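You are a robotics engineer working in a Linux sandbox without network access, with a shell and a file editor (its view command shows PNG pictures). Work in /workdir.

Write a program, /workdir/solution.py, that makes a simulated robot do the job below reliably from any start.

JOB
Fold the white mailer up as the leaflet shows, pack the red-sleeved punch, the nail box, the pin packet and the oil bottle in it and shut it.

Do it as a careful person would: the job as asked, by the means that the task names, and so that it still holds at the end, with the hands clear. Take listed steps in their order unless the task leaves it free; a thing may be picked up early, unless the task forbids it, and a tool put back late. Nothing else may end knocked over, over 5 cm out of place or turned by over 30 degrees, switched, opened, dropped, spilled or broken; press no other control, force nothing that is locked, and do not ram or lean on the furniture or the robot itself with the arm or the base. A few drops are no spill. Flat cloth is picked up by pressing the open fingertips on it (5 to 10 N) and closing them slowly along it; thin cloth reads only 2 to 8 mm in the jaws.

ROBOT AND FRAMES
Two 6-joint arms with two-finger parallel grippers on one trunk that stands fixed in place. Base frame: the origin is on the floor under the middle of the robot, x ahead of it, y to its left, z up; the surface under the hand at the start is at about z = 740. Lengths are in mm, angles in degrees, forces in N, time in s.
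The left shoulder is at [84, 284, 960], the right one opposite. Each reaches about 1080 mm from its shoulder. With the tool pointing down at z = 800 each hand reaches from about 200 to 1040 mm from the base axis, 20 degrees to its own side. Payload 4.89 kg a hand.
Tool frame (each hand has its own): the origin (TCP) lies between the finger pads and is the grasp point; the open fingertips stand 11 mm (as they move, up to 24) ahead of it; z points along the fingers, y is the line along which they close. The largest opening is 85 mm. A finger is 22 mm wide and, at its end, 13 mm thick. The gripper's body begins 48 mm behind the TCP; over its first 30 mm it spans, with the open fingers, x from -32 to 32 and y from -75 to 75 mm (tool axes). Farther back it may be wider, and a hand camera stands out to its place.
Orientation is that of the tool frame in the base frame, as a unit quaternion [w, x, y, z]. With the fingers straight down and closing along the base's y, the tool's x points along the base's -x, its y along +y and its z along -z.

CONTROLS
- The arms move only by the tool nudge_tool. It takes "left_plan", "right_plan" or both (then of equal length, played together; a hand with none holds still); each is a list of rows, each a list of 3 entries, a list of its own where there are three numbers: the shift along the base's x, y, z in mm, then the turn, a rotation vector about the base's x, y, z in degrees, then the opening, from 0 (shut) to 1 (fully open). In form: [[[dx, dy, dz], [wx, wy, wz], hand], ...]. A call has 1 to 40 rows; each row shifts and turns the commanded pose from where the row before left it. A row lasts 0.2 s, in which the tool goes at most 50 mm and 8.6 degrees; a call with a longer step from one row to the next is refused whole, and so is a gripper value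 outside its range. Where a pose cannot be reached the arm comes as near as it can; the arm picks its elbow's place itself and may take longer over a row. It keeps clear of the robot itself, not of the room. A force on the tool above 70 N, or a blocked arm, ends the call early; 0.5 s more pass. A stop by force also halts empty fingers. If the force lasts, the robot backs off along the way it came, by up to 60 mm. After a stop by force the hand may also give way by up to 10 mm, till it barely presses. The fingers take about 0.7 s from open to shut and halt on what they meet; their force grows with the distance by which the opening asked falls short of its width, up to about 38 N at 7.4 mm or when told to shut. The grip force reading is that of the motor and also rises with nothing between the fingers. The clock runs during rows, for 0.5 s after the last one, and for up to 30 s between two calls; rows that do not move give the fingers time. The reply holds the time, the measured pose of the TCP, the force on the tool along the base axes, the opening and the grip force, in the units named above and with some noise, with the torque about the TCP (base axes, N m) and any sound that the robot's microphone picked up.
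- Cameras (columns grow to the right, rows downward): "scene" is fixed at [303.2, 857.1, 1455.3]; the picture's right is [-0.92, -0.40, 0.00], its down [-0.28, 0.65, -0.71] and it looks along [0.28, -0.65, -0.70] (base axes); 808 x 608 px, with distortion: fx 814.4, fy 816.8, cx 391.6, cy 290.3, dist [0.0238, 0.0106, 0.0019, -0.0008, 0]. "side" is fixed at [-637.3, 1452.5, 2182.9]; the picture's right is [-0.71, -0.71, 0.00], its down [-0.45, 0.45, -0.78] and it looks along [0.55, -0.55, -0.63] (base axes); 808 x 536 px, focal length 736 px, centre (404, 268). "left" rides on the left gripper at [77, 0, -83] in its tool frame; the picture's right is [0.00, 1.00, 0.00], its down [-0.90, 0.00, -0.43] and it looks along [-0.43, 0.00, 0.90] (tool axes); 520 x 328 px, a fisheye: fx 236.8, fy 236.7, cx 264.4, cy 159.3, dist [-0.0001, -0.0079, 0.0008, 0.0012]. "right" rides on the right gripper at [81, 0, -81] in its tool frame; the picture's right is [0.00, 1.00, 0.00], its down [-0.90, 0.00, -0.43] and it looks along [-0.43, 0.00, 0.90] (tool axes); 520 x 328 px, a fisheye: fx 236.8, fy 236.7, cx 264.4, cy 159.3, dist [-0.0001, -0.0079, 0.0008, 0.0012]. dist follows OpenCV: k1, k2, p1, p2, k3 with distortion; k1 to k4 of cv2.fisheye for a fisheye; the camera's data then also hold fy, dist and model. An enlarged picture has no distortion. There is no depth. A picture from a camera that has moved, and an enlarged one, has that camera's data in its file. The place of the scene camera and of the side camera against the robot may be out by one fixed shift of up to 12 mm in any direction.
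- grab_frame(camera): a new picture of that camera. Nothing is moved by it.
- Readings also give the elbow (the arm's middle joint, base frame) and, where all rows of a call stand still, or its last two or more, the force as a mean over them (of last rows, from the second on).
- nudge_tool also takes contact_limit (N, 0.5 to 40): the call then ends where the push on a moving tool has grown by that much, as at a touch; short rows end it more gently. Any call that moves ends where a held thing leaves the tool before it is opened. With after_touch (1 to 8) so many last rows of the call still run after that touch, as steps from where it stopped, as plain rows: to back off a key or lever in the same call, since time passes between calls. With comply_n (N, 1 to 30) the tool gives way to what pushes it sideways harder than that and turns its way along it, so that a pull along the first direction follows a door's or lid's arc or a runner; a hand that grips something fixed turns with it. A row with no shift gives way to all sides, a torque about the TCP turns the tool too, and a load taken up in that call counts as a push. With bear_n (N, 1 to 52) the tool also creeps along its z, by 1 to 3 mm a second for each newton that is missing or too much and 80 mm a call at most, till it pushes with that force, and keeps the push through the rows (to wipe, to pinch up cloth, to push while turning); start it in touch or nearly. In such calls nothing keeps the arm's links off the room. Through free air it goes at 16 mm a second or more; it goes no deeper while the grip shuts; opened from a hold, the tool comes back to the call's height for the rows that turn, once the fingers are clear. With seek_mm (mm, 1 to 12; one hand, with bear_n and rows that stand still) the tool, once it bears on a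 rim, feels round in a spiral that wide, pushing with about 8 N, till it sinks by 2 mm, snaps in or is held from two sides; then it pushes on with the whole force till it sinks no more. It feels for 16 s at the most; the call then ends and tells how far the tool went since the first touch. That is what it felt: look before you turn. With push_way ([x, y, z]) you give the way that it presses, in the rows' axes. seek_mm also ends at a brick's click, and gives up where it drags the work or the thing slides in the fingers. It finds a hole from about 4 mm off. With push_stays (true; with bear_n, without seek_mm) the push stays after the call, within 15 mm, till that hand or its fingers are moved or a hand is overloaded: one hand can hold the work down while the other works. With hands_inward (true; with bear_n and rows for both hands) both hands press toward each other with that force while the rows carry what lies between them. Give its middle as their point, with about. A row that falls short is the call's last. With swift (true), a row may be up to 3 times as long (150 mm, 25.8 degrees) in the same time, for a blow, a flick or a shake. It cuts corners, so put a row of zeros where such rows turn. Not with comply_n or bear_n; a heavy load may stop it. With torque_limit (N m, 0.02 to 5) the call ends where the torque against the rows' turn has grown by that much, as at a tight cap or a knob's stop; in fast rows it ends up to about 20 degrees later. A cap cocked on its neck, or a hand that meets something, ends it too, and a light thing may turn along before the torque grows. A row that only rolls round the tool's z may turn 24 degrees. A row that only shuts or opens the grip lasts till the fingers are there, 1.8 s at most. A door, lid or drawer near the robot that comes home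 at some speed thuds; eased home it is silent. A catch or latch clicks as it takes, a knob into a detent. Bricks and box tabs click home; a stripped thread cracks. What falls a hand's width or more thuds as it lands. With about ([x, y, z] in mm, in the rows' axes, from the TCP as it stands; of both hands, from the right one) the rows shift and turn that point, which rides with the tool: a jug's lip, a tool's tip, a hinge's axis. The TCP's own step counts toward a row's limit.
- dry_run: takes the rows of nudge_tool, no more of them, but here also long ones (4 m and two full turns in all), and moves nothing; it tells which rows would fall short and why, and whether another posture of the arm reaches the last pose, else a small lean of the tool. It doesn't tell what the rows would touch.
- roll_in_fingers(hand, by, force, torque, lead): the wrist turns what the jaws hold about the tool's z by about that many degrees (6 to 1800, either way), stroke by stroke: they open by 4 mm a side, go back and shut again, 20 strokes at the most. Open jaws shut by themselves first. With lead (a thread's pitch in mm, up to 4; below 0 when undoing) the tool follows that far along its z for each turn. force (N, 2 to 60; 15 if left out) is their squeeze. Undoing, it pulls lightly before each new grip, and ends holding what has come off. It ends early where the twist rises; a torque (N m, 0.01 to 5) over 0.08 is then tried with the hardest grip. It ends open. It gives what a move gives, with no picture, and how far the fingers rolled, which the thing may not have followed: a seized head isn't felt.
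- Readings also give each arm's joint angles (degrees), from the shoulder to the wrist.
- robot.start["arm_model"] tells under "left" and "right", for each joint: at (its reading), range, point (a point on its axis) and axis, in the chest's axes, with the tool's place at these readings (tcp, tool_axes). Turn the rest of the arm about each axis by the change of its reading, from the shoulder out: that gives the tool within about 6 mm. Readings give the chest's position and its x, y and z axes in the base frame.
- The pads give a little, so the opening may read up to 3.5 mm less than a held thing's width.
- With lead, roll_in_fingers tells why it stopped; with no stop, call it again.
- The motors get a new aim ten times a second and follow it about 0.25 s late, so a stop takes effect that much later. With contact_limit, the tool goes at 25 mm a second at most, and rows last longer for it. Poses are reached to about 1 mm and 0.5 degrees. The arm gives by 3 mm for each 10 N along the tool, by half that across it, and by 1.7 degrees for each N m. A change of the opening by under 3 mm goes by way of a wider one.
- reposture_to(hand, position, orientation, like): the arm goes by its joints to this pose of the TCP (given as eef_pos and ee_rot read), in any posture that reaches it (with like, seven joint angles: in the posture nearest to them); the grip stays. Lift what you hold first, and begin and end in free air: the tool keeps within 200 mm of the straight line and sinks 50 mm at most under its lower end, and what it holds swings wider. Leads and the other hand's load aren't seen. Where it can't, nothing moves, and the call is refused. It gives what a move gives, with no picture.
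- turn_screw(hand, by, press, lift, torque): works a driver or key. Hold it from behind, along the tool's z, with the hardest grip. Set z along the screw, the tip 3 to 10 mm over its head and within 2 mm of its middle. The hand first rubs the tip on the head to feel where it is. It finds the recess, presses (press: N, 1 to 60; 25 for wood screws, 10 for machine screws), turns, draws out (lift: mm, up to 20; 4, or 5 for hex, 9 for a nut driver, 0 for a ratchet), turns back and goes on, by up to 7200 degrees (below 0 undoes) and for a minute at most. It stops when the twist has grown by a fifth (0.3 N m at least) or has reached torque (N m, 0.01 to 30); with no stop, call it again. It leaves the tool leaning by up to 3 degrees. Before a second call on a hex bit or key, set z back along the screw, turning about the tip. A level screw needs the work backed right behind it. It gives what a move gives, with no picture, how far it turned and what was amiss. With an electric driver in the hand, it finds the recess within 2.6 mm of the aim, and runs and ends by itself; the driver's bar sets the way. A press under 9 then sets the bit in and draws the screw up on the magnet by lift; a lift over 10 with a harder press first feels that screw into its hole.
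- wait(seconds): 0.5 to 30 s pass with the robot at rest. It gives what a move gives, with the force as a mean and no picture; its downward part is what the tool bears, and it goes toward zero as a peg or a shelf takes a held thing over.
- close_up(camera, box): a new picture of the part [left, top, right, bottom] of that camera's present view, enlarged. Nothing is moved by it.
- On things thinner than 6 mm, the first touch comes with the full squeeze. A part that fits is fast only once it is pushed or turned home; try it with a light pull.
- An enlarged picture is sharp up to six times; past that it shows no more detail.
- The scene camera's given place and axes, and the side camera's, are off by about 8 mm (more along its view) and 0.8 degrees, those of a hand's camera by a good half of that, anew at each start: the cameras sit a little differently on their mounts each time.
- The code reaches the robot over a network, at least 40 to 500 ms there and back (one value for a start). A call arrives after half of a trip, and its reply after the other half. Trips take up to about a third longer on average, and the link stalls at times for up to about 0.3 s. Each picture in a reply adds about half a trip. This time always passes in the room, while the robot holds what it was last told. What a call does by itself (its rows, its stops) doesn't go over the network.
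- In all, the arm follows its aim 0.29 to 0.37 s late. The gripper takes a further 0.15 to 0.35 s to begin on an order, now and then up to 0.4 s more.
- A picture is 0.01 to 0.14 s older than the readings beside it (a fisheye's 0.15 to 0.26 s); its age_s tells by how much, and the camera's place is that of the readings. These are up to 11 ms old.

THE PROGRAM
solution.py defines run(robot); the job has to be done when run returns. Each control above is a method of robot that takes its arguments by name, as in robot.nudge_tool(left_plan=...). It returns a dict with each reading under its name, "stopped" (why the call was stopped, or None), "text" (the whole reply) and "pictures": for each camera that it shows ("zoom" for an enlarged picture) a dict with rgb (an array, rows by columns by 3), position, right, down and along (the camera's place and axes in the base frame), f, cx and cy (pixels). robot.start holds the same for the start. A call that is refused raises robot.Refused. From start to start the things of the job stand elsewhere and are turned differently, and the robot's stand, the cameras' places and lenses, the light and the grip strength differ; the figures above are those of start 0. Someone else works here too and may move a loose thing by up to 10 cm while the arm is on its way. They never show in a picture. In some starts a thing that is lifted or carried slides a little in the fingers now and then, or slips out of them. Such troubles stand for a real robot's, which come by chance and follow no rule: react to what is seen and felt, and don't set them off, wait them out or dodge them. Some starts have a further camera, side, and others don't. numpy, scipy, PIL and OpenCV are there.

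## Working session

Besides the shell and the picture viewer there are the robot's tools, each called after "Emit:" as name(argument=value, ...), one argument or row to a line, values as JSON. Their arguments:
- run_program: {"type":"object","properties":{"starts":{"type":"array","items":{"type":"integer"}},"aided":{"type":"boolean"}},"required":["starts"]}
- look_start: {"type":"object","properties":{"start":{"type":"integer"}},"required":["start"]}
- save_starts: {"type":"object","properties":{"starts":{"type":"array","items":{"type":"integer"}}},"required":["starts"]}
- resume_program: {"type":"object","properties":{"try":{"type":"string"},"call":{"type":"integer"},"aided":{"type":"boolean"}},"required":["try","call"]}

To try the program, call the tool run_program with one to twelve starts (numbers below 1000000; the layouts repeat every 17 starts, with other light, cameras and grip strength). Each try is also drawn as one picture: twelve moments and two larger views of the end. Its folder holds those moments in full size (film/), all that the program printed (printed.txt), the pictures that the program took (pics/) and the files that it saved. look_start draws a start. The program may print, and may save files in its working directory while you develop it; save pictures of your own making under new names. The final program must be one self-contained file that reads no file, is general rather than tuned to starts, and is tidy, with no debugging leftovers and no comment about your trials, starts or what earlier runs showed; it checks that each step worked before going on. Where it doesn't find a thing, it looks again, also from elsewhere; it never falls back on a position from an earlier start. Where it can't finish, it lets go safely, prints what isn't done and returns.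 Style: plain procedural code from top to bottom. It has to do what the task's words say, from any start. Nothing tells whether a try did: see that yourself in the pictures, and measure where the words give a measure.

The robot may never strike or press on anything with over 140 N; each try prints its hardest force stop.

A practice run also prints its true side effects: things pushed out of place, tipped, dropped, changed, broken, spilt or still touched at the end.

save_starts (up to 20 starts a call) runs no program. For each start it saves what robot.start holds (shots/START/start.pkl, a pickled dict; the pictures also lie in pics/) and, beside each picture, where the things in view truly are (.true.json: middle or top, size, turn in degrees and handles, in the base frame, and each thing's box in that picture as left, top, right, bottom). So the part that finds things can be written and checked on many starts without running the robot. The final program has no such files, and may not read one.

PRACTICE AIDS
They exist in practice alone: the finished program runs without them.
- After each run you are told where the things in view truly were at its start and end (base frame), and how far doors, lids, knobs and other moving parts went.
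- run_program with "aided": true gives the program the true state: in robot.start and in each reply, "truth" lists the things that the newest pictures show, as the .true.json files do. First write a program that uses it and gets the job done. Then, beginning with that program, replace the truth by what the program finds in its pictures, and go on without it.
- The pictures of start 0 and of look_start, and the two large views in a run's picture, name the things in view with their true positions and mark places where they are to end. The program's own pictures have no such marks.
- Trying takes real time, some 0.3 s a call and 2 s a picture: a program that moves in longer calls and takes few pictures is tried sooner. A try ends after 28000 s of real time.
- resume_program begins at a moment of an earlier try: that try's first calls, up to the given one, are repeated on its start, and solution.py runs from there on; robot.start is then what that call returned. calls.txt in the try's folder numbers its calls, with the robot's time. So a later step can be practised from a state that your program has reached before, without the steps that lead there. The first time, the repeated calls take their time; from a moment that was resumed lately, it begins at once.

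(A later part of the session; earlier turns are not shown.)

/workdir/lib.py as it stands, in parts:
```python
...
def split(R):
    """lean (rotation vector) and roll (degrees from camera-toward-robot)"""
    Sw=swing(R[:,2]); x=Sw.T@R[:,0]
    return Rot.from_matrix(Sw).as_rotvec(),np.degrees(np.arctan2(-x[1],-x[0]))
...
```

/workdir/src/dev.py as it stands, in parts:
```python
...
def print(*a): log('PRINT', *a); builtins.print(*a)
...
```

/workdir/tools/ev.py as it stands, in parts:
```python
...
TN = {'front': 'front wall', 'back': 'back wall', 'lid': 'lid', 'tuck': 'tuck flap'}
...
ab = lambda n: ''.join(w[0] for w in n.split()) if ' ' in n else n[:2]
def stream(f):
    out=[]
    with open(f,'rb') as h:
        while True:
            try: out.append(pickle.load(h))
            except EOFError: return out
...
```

```bash
cd /workdir; cat src/dev.py lg tr tools/res.py; cat v/layouts.txt
```

```text
# DEV
import zlib, base64, pickle, builtins, sys, time, traceback, copy
DEV = SimpleNamespace(T={}, n=0, data=[], scene=None, t=0, truth=False, extra=False, shots=True, stop=None)
TN = {'front': 'front wall', 'back': 'back wall', 'lid': 'lid', 'tuck': 'tuck flap'}
for _s in ('left ', 'right '):
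    TN.update({_s + a: _s + b for a, b in (('front ear', 'front ear'), ('back ear', 'back ear'), ('wing', 'lid wing'), ('outer', 'outer wall'), ('top', 'wall top'), ('inner', 'inner wall'))})
ab = lambda n: ''.join(w[0] for w in n.split()) if ' ' in n else n[:2]
def log(*a):
    with open('log.txt', 'a') as f: f.write(f'{DEV.n} {DEV.t:.0f}s ' + ' '.join(str(x) for x in a) + '\n')
def print(*a): log('PRINT', *a); builtins.print(*a)
def fm(v, d=0): return ','.join(f'{x:.{d}f}' for x in v)
class Proxy:
    def __init__(s, r): s.r = r; s.start = r.start; s.Refused = r.Refused; s.note(r.start)
    def note(s, r):
        DEV.t = r.get('t', DEV.t)
        for t in r.get('truth') or []: DEV.T[t['name'].replace('white mailer ', '').replace('red-sleeved ', '')] = dict(t, t=DEV.t)
    def __getattr__(s, k):
        def call(**kw):
            r = getattr(s.r, k)(**kw); DEV.n += 1; s.note(r)
            if k == 'nudge_tool':
                f = sys._getframe(); names = []
                while f: names.append(f'{f.f_code.co_name}:{f.f_lineno}'); f = f.f_back
                at_ = '<'.join(n for n in names[2:5] if not n.startswith(('<', 'dev_')))
                extra = [l[:150] for l in r['text'].split('\n') if not re.match(r"(t:|(left|right)(_| joints allow)|chest|stops so far|stopped|$)", l)]
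                if r['stopped'] or extra: log('   *', at_, str(r['stopped'] or '')[11:80], *extra)
                with open('trace.txt', 'a') as f:
                    o = f'{DEV.n} {at_}'
                    for h in HANDS:
                        w, x, y, z = r[h + '_ee_rot']; R = Rotation.from_quat([x, y, z, w]).as_matrix(); B, O = getattr(now, 'axes', np.eye(3)), getattr(now, 'origin', 0)
                        o += f" |{h[0].upper() if h + '_plan' in kw else h[0]} {fm(B.T @ (r[h + '_eef_pos'] + R[:, 2] * finger_reach(min(85, r[h + '_width'])) - O))} w{r[h + '_width']} F{fm(B.T @ r[h + '_contact_force'])}"
                    m = DEV.T.get('white mailer')
                    if m: o += f" M{fm(B.T @ (m['centre'] - O * np.ones(3)))} y{m['yaw']:.0f} t{m['tilt']} " + ' '.join(f"{ab(n)}{DEV.T[t]['now']:.0f}" for n, t in TN.items() if t in DEV.T and DEV.T[t]['t'] == DEV.t and abs(DEV.T[t]['now']) > 2)
                    f.write(o + '\n')
            return r
        return call
def scene_shot(half=230):
    if not DEV.shots: return
    if DEV.scene is None: DEV.scene = now.robot.grab_frame(camera='scene')['pictures']['scene']
    c = DEV.scene; d = getattr(now, 'origin', vec(600, 0, 740)) + 60 * UP - c['position']; z = d @ c['along']
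    x, y, w = c['cx'] + c['f'] * (d @ c['right']) / z, c['cy'] + c['f'] * (d @ c['down']) / z, c['f'] * half / z; H, W = c['rgb'].shape[:2]
    try: now.robot.close_up(camera='scene', box=[int(b) for b in (max(0, x - w), max(0, y - .75 * w), min(W, x + w), min(H, y + .75 * w))])
    except Exception as e: log('no shot', e)
def true_box():
    m = DEV.T.get('white mailer')
    return m and SimpleNamespace(origin=vec(*m['centre'][:2], TABLE), axes=turn(UP, m['yaw']), folds={n: DEV.T[t]['now'] for n, t in TN.items() if t in DEV.T})
def report(tag, worked=()):
    t, b = true_box(), now.box
    s = f"{tag} at {fm(b.origin[:2])} {heading(b.axes[:, 0]):.1f}"
    if t:
        s += f" err {fm(t.axes.T @ (b.origin - t.origin) * (1, 1, 1), 1)} {wrap(heading(b.axes[:, 0]) - heading(t.axes[:, 0])):.1f}"
        s += ' ' + ' '.join(f"{ab(n)}={b.folds.get(n, 0):.0f}/{t.folds[n]:.0f}" for n in t.folds if n in worked or abs(b.folds.get(n, 0) - t.folds[n]) > 6)
    else: s += ' ' + ' '.join(f"{ab(n)}={b.folds.get(n, 0):.0f}" for n in worked)
    log(s, ' '.join(DEV.fits)); DEV.fits = []
DEV.fits = []
def hook(name):
    def deco(g):
        f = globals()[name]
        def dev_call(*a, **k): return f(*a, **k) if now.rehearsal is not None else g(f, *a, **k)
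        dev_call.__name__ = name; globals()[name] = dev_call
    return deco
def dump():
    with open('data.pkl', 'ab') as f:
        while DEV.data: pickle.dump(DEV.data.pop(0), f)
def plain(o): return {k: copy.deepcopy(v) for k, v in vars(o).items()}
@hook('fit_mailer')
def dev_fit(f, *a, **k):
    r = f(*a, **k); DEV.fits.append(f'[{r[0]:.2f} {r[1]:.1f}]'); return r
@hook('snap')
def dev_snap(f, hand):
    v = f(hand); DEV.data.append(dict(kind='view', n=DEV.n, hand=hand, pic=v.lens, T=copy.deepcopy(DEV.T), t=DEV.t)); return v
@hook('look_at_mailer')
def dev_look(f, worked=()):
    prior = plain(now.box); prior.update(origin=now.origin, axes=now.axes)
    DEV.data.append(dict(kind='look', n=DEV.n, prior=prior, worked=list(worked), mount=copy.deepcopy(now.mount)))
    if DEV.truth:
        views = look(beside_mailer(0)); box = now.box; box.origin, box.axes = now.origin, now.axes
        search_mailer(views, box, 12, 4, 4); search_folds(views, box, list(worked)); fit_mailer(views, box, {n: 8 if n in worked else 2 for n in list(PANELS)[1:]})
        if DEV.extra: look(beside_mailer(70))
        scene_shot(); report('look', worked); now.box = true_box(); set_frame(now.box.origin, heading(now.box.axes[:, 0])); dump(); return views
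    try: views = f(worked)
    finally: report('look', worked); dump()
    keep_state()
    return views
@hook('calibrate')
def dev_cal(f):
    DEV.data.append(dict(kind='calibrate', n=DEV.n))
    try: return f()
    finally: report('calibrate'); dump()
def thing_err(name, t):
    T = DEV.T.get(name); s = f'{name} {fm(t.centre[:2])} m{t.misfit:.1f} h{t.size[2]}'
    return s + (f" err {fm((turn(UP, T['yaw']).T @ (t.centre - T['centre']))[:2] + ({'punch': 27, 'oil bottle': 10}.get(name, 0), 0), 1)} {wrap(heading(t.way) - T['yaw']):.0f}" if T else '')
@hook('spot_thing')
def dev_spot(f, name, views, near=None):
    t = f(name, views, near)
    if t is None or near is not None: log('  spot', thing_err(name, t) if t else name + ' NONE')
    return t
@hook('map_table')
def dev_map(f, views):
    f(views); log('things', ' | '.join(thing_err(n, t) for n, t in now.things.items()))
    DEV.data.append(dict(kind='map', fixed=now.fixed, inland=now.inland, things={n: plain(t) for n, t in now.things.items()}, box=plain(now.box))); dump()
@hook('choose_place')
def dev_place(f, *a):
    v = f(*a); log('place', fm(v)); return v
@hook('shift_thing')
def dev_shift(f, *a):
    log('shift', a[0], fm(a[1][:2]), f'{heading(a[2]):.0f}'); f(*a)
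@hook('withdraw')
def dev_withdraw(f):
    scene_shot(); f()
@hook('is_in_tray')
def dev_in(f, name, views):
    v = f(name, views); T = DEV.T.get(name)
    log('in tray', name, v, f"{fm(now.axes.T @ (T['centre'] - now.origin))} y{T['yaw']} t{T['tilt']}" if T else ''); return v
@hook('make_room')
def dev_room(f):
    DEV.places = f(); return DEV.places
def keep_state():
    d = {k: copy.deepcopy(v) for k, v in vars(now).items() if k in ('mount', 'wood', 'calibrated', 'fixed', 'inland', 'origin', 'axes', 'side')}
    d.update(box=plain(now.box), things={n: plain(t) for n, t in now.things.items()}, places=getattr(DEV, 'places', None))
    with open('states.pkl', 'ab') as f: pickle.dump((DEV.n, zlib.compress(pickle.dumps(d))), f)
def restore(robot, blob, n):
    d = pickle.loads(zlib.decompress(base64.b85decode(blob))); DEV.n = n; DEV.places = d.pop('places')
    vars(now).update(robot=robot, reply=robot.start, held={}, clicks=0, rehearsal=None, **d)
    now.box = SimpleNamespace(**now.box); now.things = {n: SimpleNamespace(**t) for n, t in now.things.items()}
    now.aim = {hand: (*measured(hand), min(FULL, width(hand))) for hand in HANDS}
    return DEV.places
real_run = run
def run(robot):
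    try: real_run(Proxy(robot))
    except Trouble as e: print('STOP', e); withdraw()
    except Exception: log(traceback.format_exc()[-900:]); builtins.print('CRASH')
    dump()
#!/bin/bash
n=${1:-$(ls /workdir/runs | tail -1 | cut -c1-3)}
for d in /workdir/runs/${n}*; do echo $(basename $d) $(date +%H:%M); cat $d/log.txt | cut -c1-${2:-230}; tail -5 $d/printed.txt 2>/dev/null| cut -c1-300; done
#!/bin/bash
awk -v a=$2 -v b=$3 '$1>=a && $1<=b' /workdir/runs/$1*/trace.txt | grep -v "go_to" | sed -E 's/<(work_through|run|take_to):[0-9]+//g; s/-0,/0,/g; s/\|[lr] [-0-9]+,[-0-9]+,(29|30)[0-9] w[0-9.]+ F[-0-9,]+ //' | cut -c1-${4:-200}
"""res.py RUN CALL 'code' -> e/opt.py that resumes with the state kept last at or before CALL+8"""
import sys,glob,pickle,base64,zlib
run,call,code=sys.argv[1],int(sys.argv[2]),sys.argv[3]
S=[]
with open(glob.glob(f'runs/{run}*/states.pkl')[0],'rb') as f:
    while True:
        try: S.append(pickle.load(f))
        except EOFError: break
n,b=[s for s in S if s[0]<=call+8][-1]; print('state of call',n,[s[0] for s in S])
open('e/opt.py','w').write(f"def real_run(robot):\n    first, second, third = restore(robot, {base64.b85encode(b)!r}, {call})\n"+''.join('    '+l+'\n' for l in code.split('\n')))
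0 L [689.7, 396.4, 1002.4] R [608.6, -108.8, 995.4] chest [-0.9, -0.5, 960.5] [ 303.2  857.1 1455.3]
     white mailer [538.0, 71.0, 741.0] [216.0, 118.0, 3.0] -113.0
     white mailer inside [542.0, 69.0, 743.0] [172.0, 91.0] -113.0
     red-sleeved punch [611.0, -285.0, 762.0] [150.0, 32.0, 32.0] 160.0
     punch rest [610.0, -286.0, 745.0] [170.0, 48.0, 10.0] 160.0
     nail box [792.0, 189.0, 751.0] [70.0, 42.0, 22.0] 33.0
     pin packet [483.0, 318.0, 749.0] [55.0, 36.0, 18.0] -45.0
     oil bottle [539.0, 434.0, 749.0] [72.0, 32.0, 18.0] -44.0
     leaflet [796.0, 475.0, 873.0] [420.0, 193.0, 265.0] -84.0
     others []
1 L [594.7, 387.1, 1079.8] R [547.2, -124.1, 1035.8] chest [-0.2, 1.0, 959.4] [  66.1  823.7 1440.8]
     white mailer [602.0, 94.0, 746.0] [216.0, 118.0, 3.0] -121.0
     white mailer inside [606.0, 92.0, 748.0] [172.0, 91.0] -121.0
     red-sleeved punch [618.0, -274.0, 762.0] [150.0, 32.0, 32.0] -29.0
     punch rest [619.0, -273.0, 745.0] [170.0, 48.0, 10.0] -29.0
     nail box [431.0, 204.0, 751.0] [70.0, 42.0, 22.0] 145.0
     pin packet [575.0, 490.0, 749.0] [55.0, 36.0, 18.0] -137.0
     oil bottle [489.0, 351.0, 749.0] [72.0, 32.0, 18.0] 92.0
     leaflet [780.0, 513.0, 873.0] [420.0, 193.0, 265.0] -92.0
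     others []
2 L [567.6, 302.7, 1032.2] R [668.6, -233.0, 1039.5] chest [-0.1, 0.3, 959.4] [ 276.6 -423.  1686.1]
     white mailer [568.0, -81.0, 741.0] [216.0, 118.0, 3.0] -38.0
     white mailer inside [571.0, -78.0, 743.0] [172.0, 91.0] -38.0
     red-sleeved punch [537.0, -304.0, 762.0] [150.0, 32.0, 32.0] -52.0
     punch rest [538.0, -304.0, 745.0] [170.0, 48.0, 10.0] -52.0
     nail box [597.0, 319.0, 751.0] [70.0, 42.0, 22.0] 25.0
     pin packet [578.0, 204.0, 749.0] [55.0, 36.0, 18.0] -97.0
     oil bottle [486.0, 246.0, 749.0] [72.0, 32.0, 18.0] -30.0
     leaflet [817.0, 471.0, 873.0] [420.0, 193.0, 265.0] -88.0
     others []
3 L [650.3, 371.1, 991.6] R [569.4, -233.3, 1020.4] chest [-0.8, 0.1, 959.6] [  76.3  695.3 1435.6]
     white mailer [609.0, -106.0, 741.0] [216.0, 118.0, 3.0] 57.0
     white mailer inside [606.0, -104.0, 743.0] [172.0, 91.0] 57.0
     red-sleeved punch [500.0, -408.0, 762.0] [150.0, 32.0, 32.0] 121.0
     punch rest [499.0, -409.0, 745.0] [170.0, 48.0, 10.0] 121.0
     nail box [612.0, 369.0, 751.0] [70.0, 42.0, 22.0] -141.0
     pin packet [507.0, 263.0, 749.0] [55.0, 36.0, 18.0] -53.0
     oil bottle [622.0, 265.0, 749.0] [72.0, 32.0, 18.0] -92.0
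     leaflet [855.0, 369.0, 873.0] [420.0, 193.0, 265.0] -82.0
     others []
4 L [537.6, 265.3, 1011.0] R [516.5, -220.4, 1027.7] chest [-0.1, 0.9, 960.0] [ 797.   614.9 1668. ]
     white mailer [575.0, -139.0, 741.0] [216.0, 118.0, 3.0] -86.0
     white mailer inside [579.0, -139.0, 743.0] [172.0, 91.0] -86.0
     red-sleeved punch [576.0, -459.0, 762.0] [150.0, 32.0, 32.0] -48.0
     nail box [560.0, 330.0, 751.0] [70.0, 42.0, 22.0] -100.0
     pin packet [723.0, 122.0, 749.0] [55.0, 36.0, 18.0] 125.0
     oil bottle [718.0, 273.0, 749.0] [72.0, 32.0, 18.0] 101.0
     others []
5 L [635.5, 397.3, 1012.1] R [529.6, -181.8, 1062.2] chest [-0.5, 0.2, 959.9] [ 194.2  803.2 1492.6]
     white mailer [765.0, -58.0, 741.0] [216.0, 118.0, 3.0] 18.0
     white mailer inside [764.0, -54.0, 743.0] [172.0, 91.0] 18.0
     red-sleeved punch [647.0, -373.0, 762.0] [150.0, 32.0, 32.0] -21.0
     punch rest [648.0, -372.0, 745.0] [170.0, 48.0, 10.0] -21.0
     nail box [509.0, 237.0, 751.0] [70.0, 42.0, 22.0] 95.0
     pin packet [745.0, 347.0, 749.0] [55.0, 36.0, 18.0] -129.0
     oil bottle [661.0, 384.0, 749.0] [72.0, 32.0, 18.0] 90.0
     leaflet [929.0, 444.0, 873.0] [420.0, 193.0, 265.0] -86.0
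     others []
6 L [636.3, 460.0, 1005.1] R [620.9, -208.1, 992.2] chest [0.2, -1.1, 959.9] [ -43.7 1526.  1804.2]
     white mailer [721.0, 20.0, 741.0] [216.0, 118.0, 3.0] 53.0
     white mailer inside [718.0, 23.0, 743.0] [172.0, 91.0] 53.0
     red-sleeved punch [632.0, -284.0, 762.0] [150.0, 32.0, 32.0] -137.0
     punch rest [633.0, -285.0, 745.0] [170.0, 48.0, 10.0] -137.0
     nail box [631.0, 357.0, 751.0] [70.0, 42.0, 22.0] -156.0
     pin packet [772.0, 376.0, 749.0] [55.0, 36.0, 18.0] 119.0
     oil bottle [528.0, 281.0, 749.0] [72.0, 32.0, 18.0] -168.0
     leaflet [939.0, 500.0, 873.0] [420.0, 193.0, 265.0] -90.0
     others []
7 L [668.8, 247.8, 1060.3] R [647.4, -332.5, 989.4] chest [0.7, 0.0, 958.6] [ 243.2  741.8 1452. ]
     white mailer [715.0, -142.0, 749.0] [216.0, 118.0, 3.0] -27.0
     white mailer inside [717.0, -138.0, 750.0] [172.0, 91.0] -27.0
     red-sleeved punch [681.0, -409.0, 762.0] [150.0, 32.0, 32.0] -45.0
     punch rest [682.0, -408.0, 745.0] [170.0, 48.0, 10.0] -45.0
     nail box [522.0, 158.0, 751.0] [70.0, 42.0, 22.0] 0.0
     pin packet [633.0, 157.0, 749.0] [55.0, 36.0, 18.0] -138.0
     oil bottle [448.0, 82.0, 749.0] [72.0, 32.0, 18.0] 87.0
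     leaflet [858.0, 354.0, 873.0] [420.0, 193.0, 265.0] -87.0
     others []
8 L [550.9, 264.2, 976.4] R [652.4, -281.7, 1059.4] chest [-0.8, -0.1, 959.6] [ 165.  -615.1 1391.5]
     white mailer [770.0, -105.0, 742.0] [216.0, 118.0, 3.0] -43.0
     white mailer inside [773.0, -102.0, 743.0] [172.0, 91.0] -43.0
     red-sleeved punch [691.0, -367.0, 762.0] [150.0, 32.0, 32.0] -76.0
     punch rest [692.0, -367.0, 745.0] [170.0, 48.0, 10.0] -76.0
     nail box [575.0, 330.0, 751.0] [70.0, 42.0, 22.0] 53.0
     pin packet [575.0, 185.0, 749.0] [55.0, 36.0, 18.0] 125.0
     oil bottle [680.0, 142.0, 749.0] [72.0, 32.0, 18.0] -89.0
     others []
9 L [663.0, 284.6, 1062.5] R [646.6, -232.5, 990.2] chest [0.3, 0.9, 960.1] [ 177.1  839.1 1415.7]
     white mailer [771.0, -9.0, 741.0] [216.0, 118.0, 3.0] 92.0
     white mailer inside [767.0, -9.0, 743.0] [172.0, 91.0] 92.0
     red-sleeved punch [738.0, -389.0, 762.0] [150.0, 32.0, 32.0] 136.0
     punch rest [737.0, -390.0, 745.0] [170.0, 48.0, 10.0] 136.0
     nail box [563.0, 348.0, 751.0] [70.0, 42.0, 22.0] 82.0
     pin packet [558.0, 196.0, 749.0] [55.0, 36.0, 18.0] -115.0
     oil bottle [663.0, 365.0, 749.0] [72.0, 32.0, 18.0] -120.0
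     others []
10 L [550.4, 371.8, 1060.4] R [691.8, -243.7, 1006.0] chest [-0.5, -0.7, 959.3] [  83.1  683.5 1425.4]
     white mailer [650.0, -16.0, 743.0] [216.0, 118.0, 3.0] -44.0
     white mailer inside [653.0, -13.0, 745.0] [172.0, 91.0] -44.0
     red-sleeved punch [500.0, -309.0, 762.0] [150.0, 32.0, 32.0] 8.0
     punch rest [500.0, -308.0, 745.0] [170.0, 48.0, 10.0] 8.0
     nail box [463.0, 291.0, 751.0] [70.0, 42.0, 22.0] 98.0
     pin packet [528.0, 397.0, 749.0] [55.0, 36.0, 18.0] -179.0
     oil bottle [644.0, 333.0, 749.0] [72.0, 32.0, 18.0] -32.0
     leaflet [844.0, 379.0, 873.0] [420.0, 193.0, 265.0] -91.0
     others []
11 L [644.5, 389.8, 973.3] R [521.7, -202.9, 1078.4] chest [-0.3, 0.2, 960.0] [   5.9  676.7 1490.6]
     white mailer [475.0, -44.0, 741.0] [216.0, 118.0, 3.0] -97.0
     white mailer inside [479.0, -44.0, 743.0] [172.0, 91.0] -97.0
     red-sleeved punch [605.0, -391.0, 762.0] [150.0, 32.0, 32.0] -13.0
     nail box [427.0, 222.0, 751.0] [70.0, 42.0, 22.0] -10.0
     pin packet [646.0, 170.0, 749.0] [55.0, 36.0, 18.0] -161.0
     oil bottle [475.0, 308.0, 749.0] [72.0, 32.0, 18.0] 102.0
     leaflet [830.0, 364.0, 873.0] [420.0, 193.0, 265.0] -89.0
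     others ['blacked spacer tube']
12 L [663.3, 272.0, 1076.4] R [511.7, -231.0, 1078.6] chest [0.4, 0.5, 960.0] [ 852.6 -531.6 1672.4]
     white mailer [706.0, -139.0, 741.0] [216.0, 118.0, 3.0] 145.0
     white mailer inside [704.0, -142.0, 743.0] [172.0, 91.0] 145.0
     red-sleeved punch [604.0, -452.0, 762.0] [150.0, 32.0, 32.0] -14.0
     nail box [468.0, 220.0, 751.0] [70.0, 42.0, 22.0] 148.0
     pin packet [640.0, 320.0, 749.0] [55.0, 36.0, 18.0] -161.0
     oil bottle [572.0, 220.0, 749.0] [72.0, 32.0, 18.0] -25.0
     leaflet [883.0, 281.0, 873.0] [420.0, 193.0, 265.0] -90.0
     others []
13 L [682.7, 422.6, 1039.6] R [546.1, -124.3, 983.4] chest [0.4, -0.4, 960.5] [ 893.3 -566.6 1524.2]
     white mailer [678.0, -26.0, 741.0] [216.0, 118.0, 3.0] -70.0
     white mailer inside [682.0, -25.0, 743.0] [172.0, 91.0] -70.0
     red-sleeved punch [560.0, -279.0, 762.0] [150.0, 32.0, 32.0] -135.0
     punch rest [560.0, -279.0, 745.0] [170.0, 48.0, 10.0] -135.0
     nail box [677.0, 343.0, 751.0] [70.0, 42.0, 22.0] 31.0
     pin packet [753.0, 247.0, 749.0] [55.0, 36.0, 18.0] 126.0
     oil bottle [860.0, 235.0, 749.0] [72.0, 32.0, 18.0] 138.0
     leaflet [934.0, 509.0, 873.0] [420.0, 193.0, 265.0] -91.0
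     others []
14 L [618.5, 519.7, 1037.2] R [558.1, -60.6, 1071.8] chest [-0.1, 0.0, 960.4] [-159.2 1381.4 1959.3]
     white mailer [602.0, 27.0, 741.0] [216.0, 118.0, 3.0] -40.0
     white mailer inside [604.0, 31.0, 743.0] [172.0, 91.0] -40.0
     red-sleeved punch [613.0, -372.0, 762.0] [150.0, 32.0, 32.0] -65.0
     nail box [410.0, 448.0, 751.0] [70.0, 42.0, 22.0] -79.0
     pin packet [527.0, 266.0, 749.0] [55.0, 36.0, 18.0] 161.0
     oil bottle [535.0, 406.0, 749.0] [72.0, 32.0, 18.0] 92.0
     leaflet [773.0, 508.0, 873.0] [420.0, 193.0, 265.0] -95.0
     others ['blacked spacer tube']
15 L [712.4, 241.4, 985.2] R [543.6, -301.3, 992.2] chest [0.6, -0.9, 960.2] [ 283.5  752.7 1498.4]
     white mailer [673.0, -43.0, 743.0] [216.0, 118.0, 3.0] -116.0
     white mailer inside [676.0, -45.0, 745.0] [172.0, 91.0] -116.0
     red-sleeved punch [755.0, -332.0, 762.0] [150.0, 32.0, 32.0] 172.0
     nail box [452.0, 122.0, 751.0] [70.0, 42.0, 22.0] -111.0
     pin packet [527.0, 29.0, 749.0] [55.0, 36.0, 18.0] 101.0
     oil bottle [641.0, 225.0, 749.0] [72.0, 32.0, 18.0] 2.0
     leaflet [861.0, 334.0, 873.0] [420.0, 193.0, 265.0] -89.0
     others []
16 L [605.7, 289.6, 1037.8] R [621.3, -243.5, 985.8] chest [0.9, 0.1, 959.7] [  59.6  936.2 1800.7]
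     white mailer [506.0, -86.0, 741.0] [216.0, 118.0, 3.0] -67.0
     white mailer inside [509.0, -84.0, 743.0] [172.0, 91.0] -67.0
     red-sleeved punch [573.0, -408.0, 762.0] [150.0, 32.0, 32.0] -114.0
     punch rest [574.0, -408.0, 745.0] [170.0, 48.0, 10.0] -114.0
     nail box [398.0, 194.0, 751.0] [70.0, 42.0, 22.0] -166.0
     pin packet [508.0, 255.0, 749.0] [55.0, 36.0, 18.0] 179.0
     oil bottle [634.0, 204.0, 749.0] [72.0, 32.0, 18.0] -35.0
     leaflet [839.0, 350.0, 873.0] [420.0, 193.0, 265.0] -90.0
     others []
```

```bash
cd /workdir; ./lg 054 250; ./tr 054 1 100 220; ls runs | tail -5; cat tools/sub.py; cat tools/ev.py | head -50
```

```text
054_start7 12:00
12 24s calibrate at 762,-102 -18.8 err 5.9,-4.7,12.2 -0.8  [1.00 2.8] [0.86 0.6]
18 34s things punch 667,-395 m2.2 h32 err 7.6,-0.1 0 | nail box 527,156 m1.5 h22 err 5.2,-2.3 2 | pin packet 636,156 m3.2 h18 err -1.9,3.1 -179 | oil bottle 452,70 m2.7 h18 err -1.6,-4.9 -2
26 69s PRINT Stopped because the right hand missed the slots. Not done: folding the mailer, packing the punch, packing the nail box, packing the pin packet, packing the oil bottle, shutting the lid.
Stopped because the right hand missed the slots. Not done: folding the mailer, packing the punch, packing the nail box, packing the pin packet, packing the oil bottle, shutting the lid.
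19 park:286<move_blank:1371<free_blank:1386 |L -489,464,327 w85.3 F0,0,-0 |r -44,-72,337 w84.9 F0,0,1 M-8,6,-4 y-19 t3 lo2
20 pinch_slots:723<move_blank:1373<free_blank:1386 |l -489,464,327 w85.3 F0,0,1 |R 113,-3,34 w48.0 F0,0,-1 M-8,6,-4 y-19 t3 lo2
21 press_at:267<pinch_slots:724<move_blank:1373 |l -489,464,327 w85.3 F0,1,0 |R 112,-1,17 w48.0 F0,1,-1 M-8,6,-4 y-19 t3 lo2
22 bear:262<press_at:269<pinch_slots:724 |l -489,464,327 w85.3 F0,-1,1 |R 113,-1,4 w48.0 F0,0,1 M-8,6,-4 y-19 t3 lo2
23 bear:262<pinch_slots:726<move_blank:1373 |l -489,464,327 w85.3 F-1,0,0 |R 113,0,-9 w24.6 F-2,0,5 M-4,-1,-11 y-21 t0 
26 withdraw:298 |l -489,464,327 w85.3 F0,0,0 |R 80,-2,85 w34.9 F0,1,-0 M-4,-1,-11 y-21 t0 
050_start3
051_start12
052_start12
053_start12
054_start7
def sub(p,*pairs):
    s=open(p).read()
    for a,b in pairs:
        assert a in s,(p,a); s=s.replace(a,b)
    open(p,'w').write(s)
"""offline check of look_at_mailer on saved data: tools/ev.py RUN... [-v n]"""
import sys,pickle,glob,time,copy
exec(''.join(open(f).read() for f in sorted(glob.glob('src/[a-i]_*.py'))))
from PIL import Image
TN = {'front': 'front wall', 'back': 'back wall', 'lid': 'lid', 'tuck': 'tuck flap'}
for _s in ('left ', 'right '):
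    TN.update({_s + a: _s + b for a, b in (('front ear', 'front ear'), ('back ear', 'back ear'), ('wing', 'lid wing'), ('outer', 'outer wall'), ('top', 'wall top'), ('inner', 'inner wall'))})
ab = lambda n: ''.join(w[0] for w in n.split()) if ' ' in n else n[:2]
def stream(f):
    out=[]
    with open(f,'rb') as h:
        while True:
            try: out.append(pickle.load(h))
            except EOFError: return out
def looks(run):
    for f in sorted(glob.glob(f'runs/{run}*/data.pkl')):
        cur=None
        for r in stream(f)+[dict(kind='end')]:
            if r['kind']=='view':
                if cur and len(cur['views'])<6 and r['n']-cur['last']<=3: cur['views'].append(r); cur['last']=r['n']
            else:
                if cur and cur['views']: yield cur
                cur=dict(r,views=[],last=r['n']+1,run=f.split('/')[1]) if r['kind']=='look' else None
def overlay(view,box,z=2):
    im=cv2.resize(view.lens['rgb'],None,fx=z,fy=z,interpolation=cv2.INTER_CUBIC)
    P,Wy,O,_=pose_mailer(box); k,q,n,g=outline_in(view,P,Wy,O); off,f=edge_offsets(view,q,n,2)
    for p,o,ok in zip(q,off,f): cv2.circle(im,tuple(np.rint((p+.5)*z-.5).astype(int)),1,(0,255,0) if ok and abs(o)<1.2 else (255,0,0),-1)
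    return im
def setup(L):
    now.wood={}; now.mount=copy.deepcopy(L['mount']); now.calibrated=True; now.rehearsal=None
    now.box=SimpleNamespace(**copy.deepcopy(L['prior'])); now.origin,now.axes=now.box.origin,now.box.axes
    return [prepare(v['hand'],v['pic']) for v in L['views']]
def line(L,b):
    T=L['views'][-1]['T']; m=T.get('white mailer')
    if not m: return ' '.join(f"{ab(n)}={b.folds.get(n,0):.0f}" for n in b.folds)
    A=turn(UP,m['yaw']); e=A.T@(b.origin-vec(*m['centre'][:2],TABLE))
    tf={n:T[t]['now'] for n,t in TN.items() if t in T}
    return f"err {e[0]:.1f},{e[1]:.1f} {wrap(heading(b.axes[:,0])-m['yaw']):.1f} "+' '.join(f"{ab(n)}={b.folds.get(n,0):.0f}/{tf[n]:.0f}" for n in tf if n in L['worked'] or abs(b.folds.get(n,0)-tf[n])>6)
if __name__=='__main__':
    args=sys.argv[1:]; show=None
    if '-v' in args: i=args.index('-v'); show=int(args[i+1]); args=args[:i]
    for run in args:
        for L in looks(run):
            if show and L['n']!=show: continue
            if L['worked']==['left outer']: L['worked'].append('left top')
            V=setup(L); pairs=[V[i:i+2] for i in range(0,len(V),2)]; used=[]; fits=[]
            def look(st):
                used.append(pairs[min(len(used),len(pairs)-1)]); return used[-1]
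            ff=fit_mailer
            def fit_mailer(*a,**k):
```

```bash
cd /workdir; ls runs/054*/ runs/054*/pics runs/054*/film; cat runs/054*/calls.txt | cut -c1-150 | head -40; ls runs/048* runs/049*
```

```text
runs/054_start7/:
calls.txt
data.pkl
film
film.png
log.txt
pics
printed.txt
solution.py
trace.txt

runs/054_start7/film:
00_0s.png
01_11s.png
02_18s.png
03_18s.png
04_24s.png
05_30s.png
06_36s.png
07_45s.png
08_64s.png
09_64s.png
10_65s.png
11_70s.png

runs/054_start7/pics:
000_left.json
000_left.png
000_right.json
000_right.png
000_scene.json
000_scene.png
000_side.json
000_side.png
002_left.json
002_left.png
003_right.json
003_right.png
006_left.json
006_left.png
007_right.json
007_right.png
010_left.json
010_left.png
011_right.json
011_right.png
014_left.json
014_left.png
015_right.json
015_right.png
017_left.json
017_left.png
019_right.json
019_right.png
021_left.json
021_left.png
022_right.json
022_right.png
031_scene.json
031_scene.png
032_zoom.json
032_zoom.png
1 3.2 s nudge_tool
2 3.6 s grab_frame
3 4.3 s grab_frame
4 10.4 s nudge_tool
5 10.9 s grab_frame
6 11.6 s grab_frame
7 18.1 s nudge_tool
8 18.6 s grab_frame
9 19.3 s grab_frame
10 24.1 s nudge_tool
11 24.5 s grab_frame
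12 25.2 s grab_frame
13 29.3 s nudge_tool
14 29.8 s grab_frame
15 30.4 s grab_frame
16 34.1 s nudge_tool
17 34.6 s grab_frame
18 35.3 s grab_frame
19 37.9 s nudge_tool
20 44.2 s nudge_tool
21 46.1 s nudge_tool
22 48.4 s nudge_tool
23 64.2 s nudge_tool
24 64.7 s grab_frame
25 65.5 s close_up
26 69.4 s nudge_tool
runs/048_start7:
calls.txt
film
film.png
pics
printed.txt
solution.py
survey.pkl

runs/049_start12:
calls.txt
film
film.png
pics
printed.txt
solution.py
survey.pkl

runs/049_start15:
calls.txt
film
film.png
pics
printed.txt
solution.py
survey.pkl

runs/049_start5:
calls.txt
film
film.png
pics
printed.txt
solution.py
survey.pkl
```

```bash
cd /workdir; cat > /tmp/q.py <<'E'
import sys; sys.argv=['x']
exec(open('tools/ev.py').read().split("if __name__")[0])
for r in stream(glob.glob('runs/054*/data.pkl')[0]):
    if r['kind']=='view':
        m=r['T']['white mailer']; print(r['n'], round(r['t'],1), r['hand'], m['centre'], m['yaw'], m['tilt'], {ab(n):round(r['T'][t]['now']) for n,t in TN.items() if t in r['T'] and abs(r['T'][t]['now'])>0.6})
E
python3 /tmp/q.py
```

```text
2 3.2 left [717.0, -131.0, 750.0] -26.0 4 {'lfe': 3, 'lbe': 3, 'lw': 4, 'lo': 3, 'ro': -1}
3 3.2 right [718.0, -130.0, 750.0] -26.0 4 {'lfe': 3, 'lbe': 3, 'lw': 3, 'lo': 3, 'ro': -1}
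5 10.4 left [726.0, -118.0, 749.0] -25.0 4 {'tu': 2, 'lfe': 3, 'lbe': 2, 'lw': 3, 'lo': 3, 'ro': -1}
6 10.4 right [727.0, -118.0, 750.0] -25.0 4 {'tu': 2, 'lfe': 3, 'lbe': 2, 'lw': 3, 'lo': 3, 'ro': -1}
8 18.1 left [758.0, -108.0, 750.0] -20.0 4 {'tu': 1, 'lfe': 2, 'lbe': 3, 'lw': 3, 'lo': 3}
9 18.1 right [758.0, -106.0, 751.0] -20.0 4 {'tu': 2, 'lfe': 2, 'lbe': 3, 'lw': 3, 'lo': 3}
11 24.1 left [758.0, -97.0, 752.0] -18.0 4 {'tu': 2, 'lfe': 2, 'lbe': 3, 'lw': 3, 'lo': 3}
12 24.1 right [758.0, -96.0, 752.0] -18.0 4 {'tu': 2, 'lfe': 2, 'lbe': 3, 'lw': 3, 'lo': 3}
14 29.3 left [757.0, -94.0, 748.0] -19.0 3 {'tu': 2, 'lfe': 2, 'lbe': 2, 'lw': 1, 'lo': 2, 'lt': 1, 'li': 1}
15 29.3 right [757.0, -94.0, 748.0] -19.0 3 {'tu': 2, 'lfe': 2, 'lbe': 2, 'lw': 1, 'lo': 2, 'lt': 1, 'li': 1}
17 34.1 left [757.0, -94.0, 748.0] -19.0 3 {'tu': 2, 'lfe': 2, 'lbe': 2, 'lw': 1, 'lo': 2, 'lt': 1, 'li': 1}
18 34.1 right [757.0, -94.0, 748.0] -19.0 3 {'tu': 2, 'lfe': 2, 'lbe': 2, 'lw': 1, 'lo': 2, 'lt': 1, 'li': 1}
```

```bash
cd /workdir; ./lg 050 200 | head -30; ./lg 051 200 | head -30; cat runs/054*/printed.txt
```

```text
050_start3 12:01
12 24s calibrate at 609,-106 57.3 err 0.2,0.2,-0.3 0.3  [0.99 2.7] [1.00 0.4]
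18 32s things punch 519,-434 m2.6 h32 err -4.6,-3.1 0 | nail box 613,370 m2.6 h22 err -1.2,-0.6 -180 | pin packet 509,262 m2.9 h18 err 1.9,0.9 179 | oil bottle 623,275 m3.8 h18 err -0.2,1.1 1
18 32s place 570,-20
18 32s place 590,30
18 32s place 590,30
18 32s shift oil bottle 655,270 60
20 42s   spot oil bottle 620,274 m2.6 h18 err 1.4,-2.2 0
27 61s shift pin packet 460,225 60
29 68s   spot pin packet 507,261 m1.9 h18 err 1.6,-0.8 -180
44 96s look at 609,-106 57.3 err -0.0,0.4,-0.1 0.3  [1.00 0.7]
59 143s look at 569,-19 -89.9 err -0.0,-0.7,-0.2 0.1  [1.00 0.6]
68 163s calibrate at 570,-19 -89.9 err 0.0,-0.4,0.5 0.1  [1.00 0.4]
90 234s look at 570,-17 -90.0 err 0.7,-0.7,-0.2 -0.0 fr=34/31 ba=26/25 [1.01 0.7]
108 308s look at 573,-16 -89.5 err -0.1,-0.7,-0.4 0.5 fr=88/84 ba=83/82 [0.84 0.7]
124 366s look at 575,-15 -90.2 err -0.6,-1.2,-0.4 -0.2 rfe=71/68 rbe=74/69 [0.90 0.7]
140 426s look at 578,-15 -89.9 err 0.2,-1.0,-0.5 0.1 lfe=72/74 lbe=77/69 [0.89 0.7]
158 476s look at 580,-14 -89.4 err 1.0,-1.0,-0.6 0.6 lo=44/2 lt=1/59 [0.76 0.7]
176 525s look at 583,-13 -89.8 err 0.8,-1.1,-0.8 0.2 lo=5/2 [0.91 0.7]
194 574s look at 583,-12 -89.8 err 1.0,-1.6,-0.3 0.2 lo=4/3 [0.90 0.7]
197 583s PRINT Stopped because not folded far enough: left outer. Not done: folding the mailer, packing the punch, packing the nail box, packing the pin packet, packing the oil bottle, shutting the li
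Stopped because not folded far enough: left outer. Not done: folding the mailer, packing the punch, packing the nail box, packing the pin packet, packing the oil bottle, shutting the lid.
051_start12 12:01
12 19s calibrate at 706,-139 145.1 err 0.4,0.1,3.5 0.1  [1.01 2.8] [1.00 0.4]
18 26s things punch 573,-442 m2.2 h32 err -5.1,1.9 2 | nail box 469,219 m2.1 h22 err -1.7,0.5 0 | pin packet 640,318 m3.2 h18 err 0.8,1.6 -179 | oil bottle 564,224 m2.6 h18 err 0.9,0.1 -1
18 26s place 540,-40
18 26s place 540,0
18 26s place 590,0
18 26s shift oil bottle 655,210 90
20 34s   spot oil bottle 564,225 m2.5 h18 err 0.8,1.4 0
27 48s shift nail box 460,345 30
29 54s   spot nail box 470,218 m1.3 h22 err -2.8,0.8 0
44 76s look at 706,-139 145.0 err 0.1,-0.1,0.6 0.0  [1.01 0.6]
49 94s    * bear:262<pinch_slots:719<move_blank:1350 row 18 (right hand): the held thing left the tool; the commanded pose
50 96s PRINT Carrying the mailer: the right hand missed the slots
60 111s look at 702,-135 144.9 err 1.2,0.1,0.5 -0.1  [1.00 0.6]
75 156s look at 539,-40 -89.9 err 0.8,-0.8,0.5 0.1  [1.00 0.6]
84 172s calibrate at 540,-39 -89.9 err 0.4,-0.4,3.4 0.1  [1.00 0.4]
106 238s look at 542,-35 -89.7 err -0.7,-0.2,0.9 0.3 fr=32/30 ba=29/28 [1.00 0.7]
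124 305s look at 545,-35 -89.0 err -0.6,-0.0,0.3 0.0 fr=88/85 ba=83/82 lfe=1/-8 rfe=-0/-8 [0.93 0.7]
140 358s look at 547,-35 -88.8 err -1.4,-0.9,0.5 0.2 rfe=72/77 rbe=72/67 [0.96 0.7]
156 412s look at 550,-37 -88.7 err -0.5,-0.6,0.8 0.3 lfe=72/69 lbe=78/68 [0.96 0.7]
160 427s    * bear:262<hold_front_wall:812<raise_side:856 row 3 (right hand): the held thing left the tool; the commanded pose 
174 460s look at 553,-37 -88.4 err 1.9,-0.3,0.8 -0.4 lfe=69/86 lbe=70/80 lo=39/40 lt=3/1 [0.93 0.7]
189 488s look at 537,-0 -90.0 err -0.9,-1.2,0.5 0.0  [0.97 0.7]
206 530s look at 539,0 -89.7 err -1.3,-0.1,0.7 0.3 rfe=77/87 rbe=68/80 ro=38/38 rt=3/1 [0.94 0.7]
226 584s look at 543,-7 -90.9 err -0.2,-1.3,0.9 0.1 lbe=89/80 lo=51/50 lt=49/41 li=85/62 ro=31/38 [0.90 0.7]
233 607s    * roll_side:909<work_through:1400<run:1466 row 7 (left hand): the force on the tool passed its limit at 74 N (th
233 607s PRINT roll_side: stopped in row 7 (left hand): the force on the tool passed its limit at 74 N (the readings are from after the stop); the commanded pose is now the measured one
243 622s look at 548,-8 -93.7 err -1.5,0.2,0.7 0.3 ba=82/92 lbe=80/88 lo=47/51 lt=42/42 li=63/62 [0.91 0.7]
250 646s    * roll_side:909<work_through:1400<run:1466 row 8 (left hand): the force on the tool passed its limit at 78 N (th
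250 646s PRINT roll_side: stopped in row 8 (left hand): the force on the tool passed its limit at 78 N (the readings are from after the stop); the commanded pose is now the measured one
Stopped because the right hand missed the slots. Not done: folding the mailer, packing the punch, packing the nail box, packing the pin packet, packing the oil bottle, shutting the lid.
```

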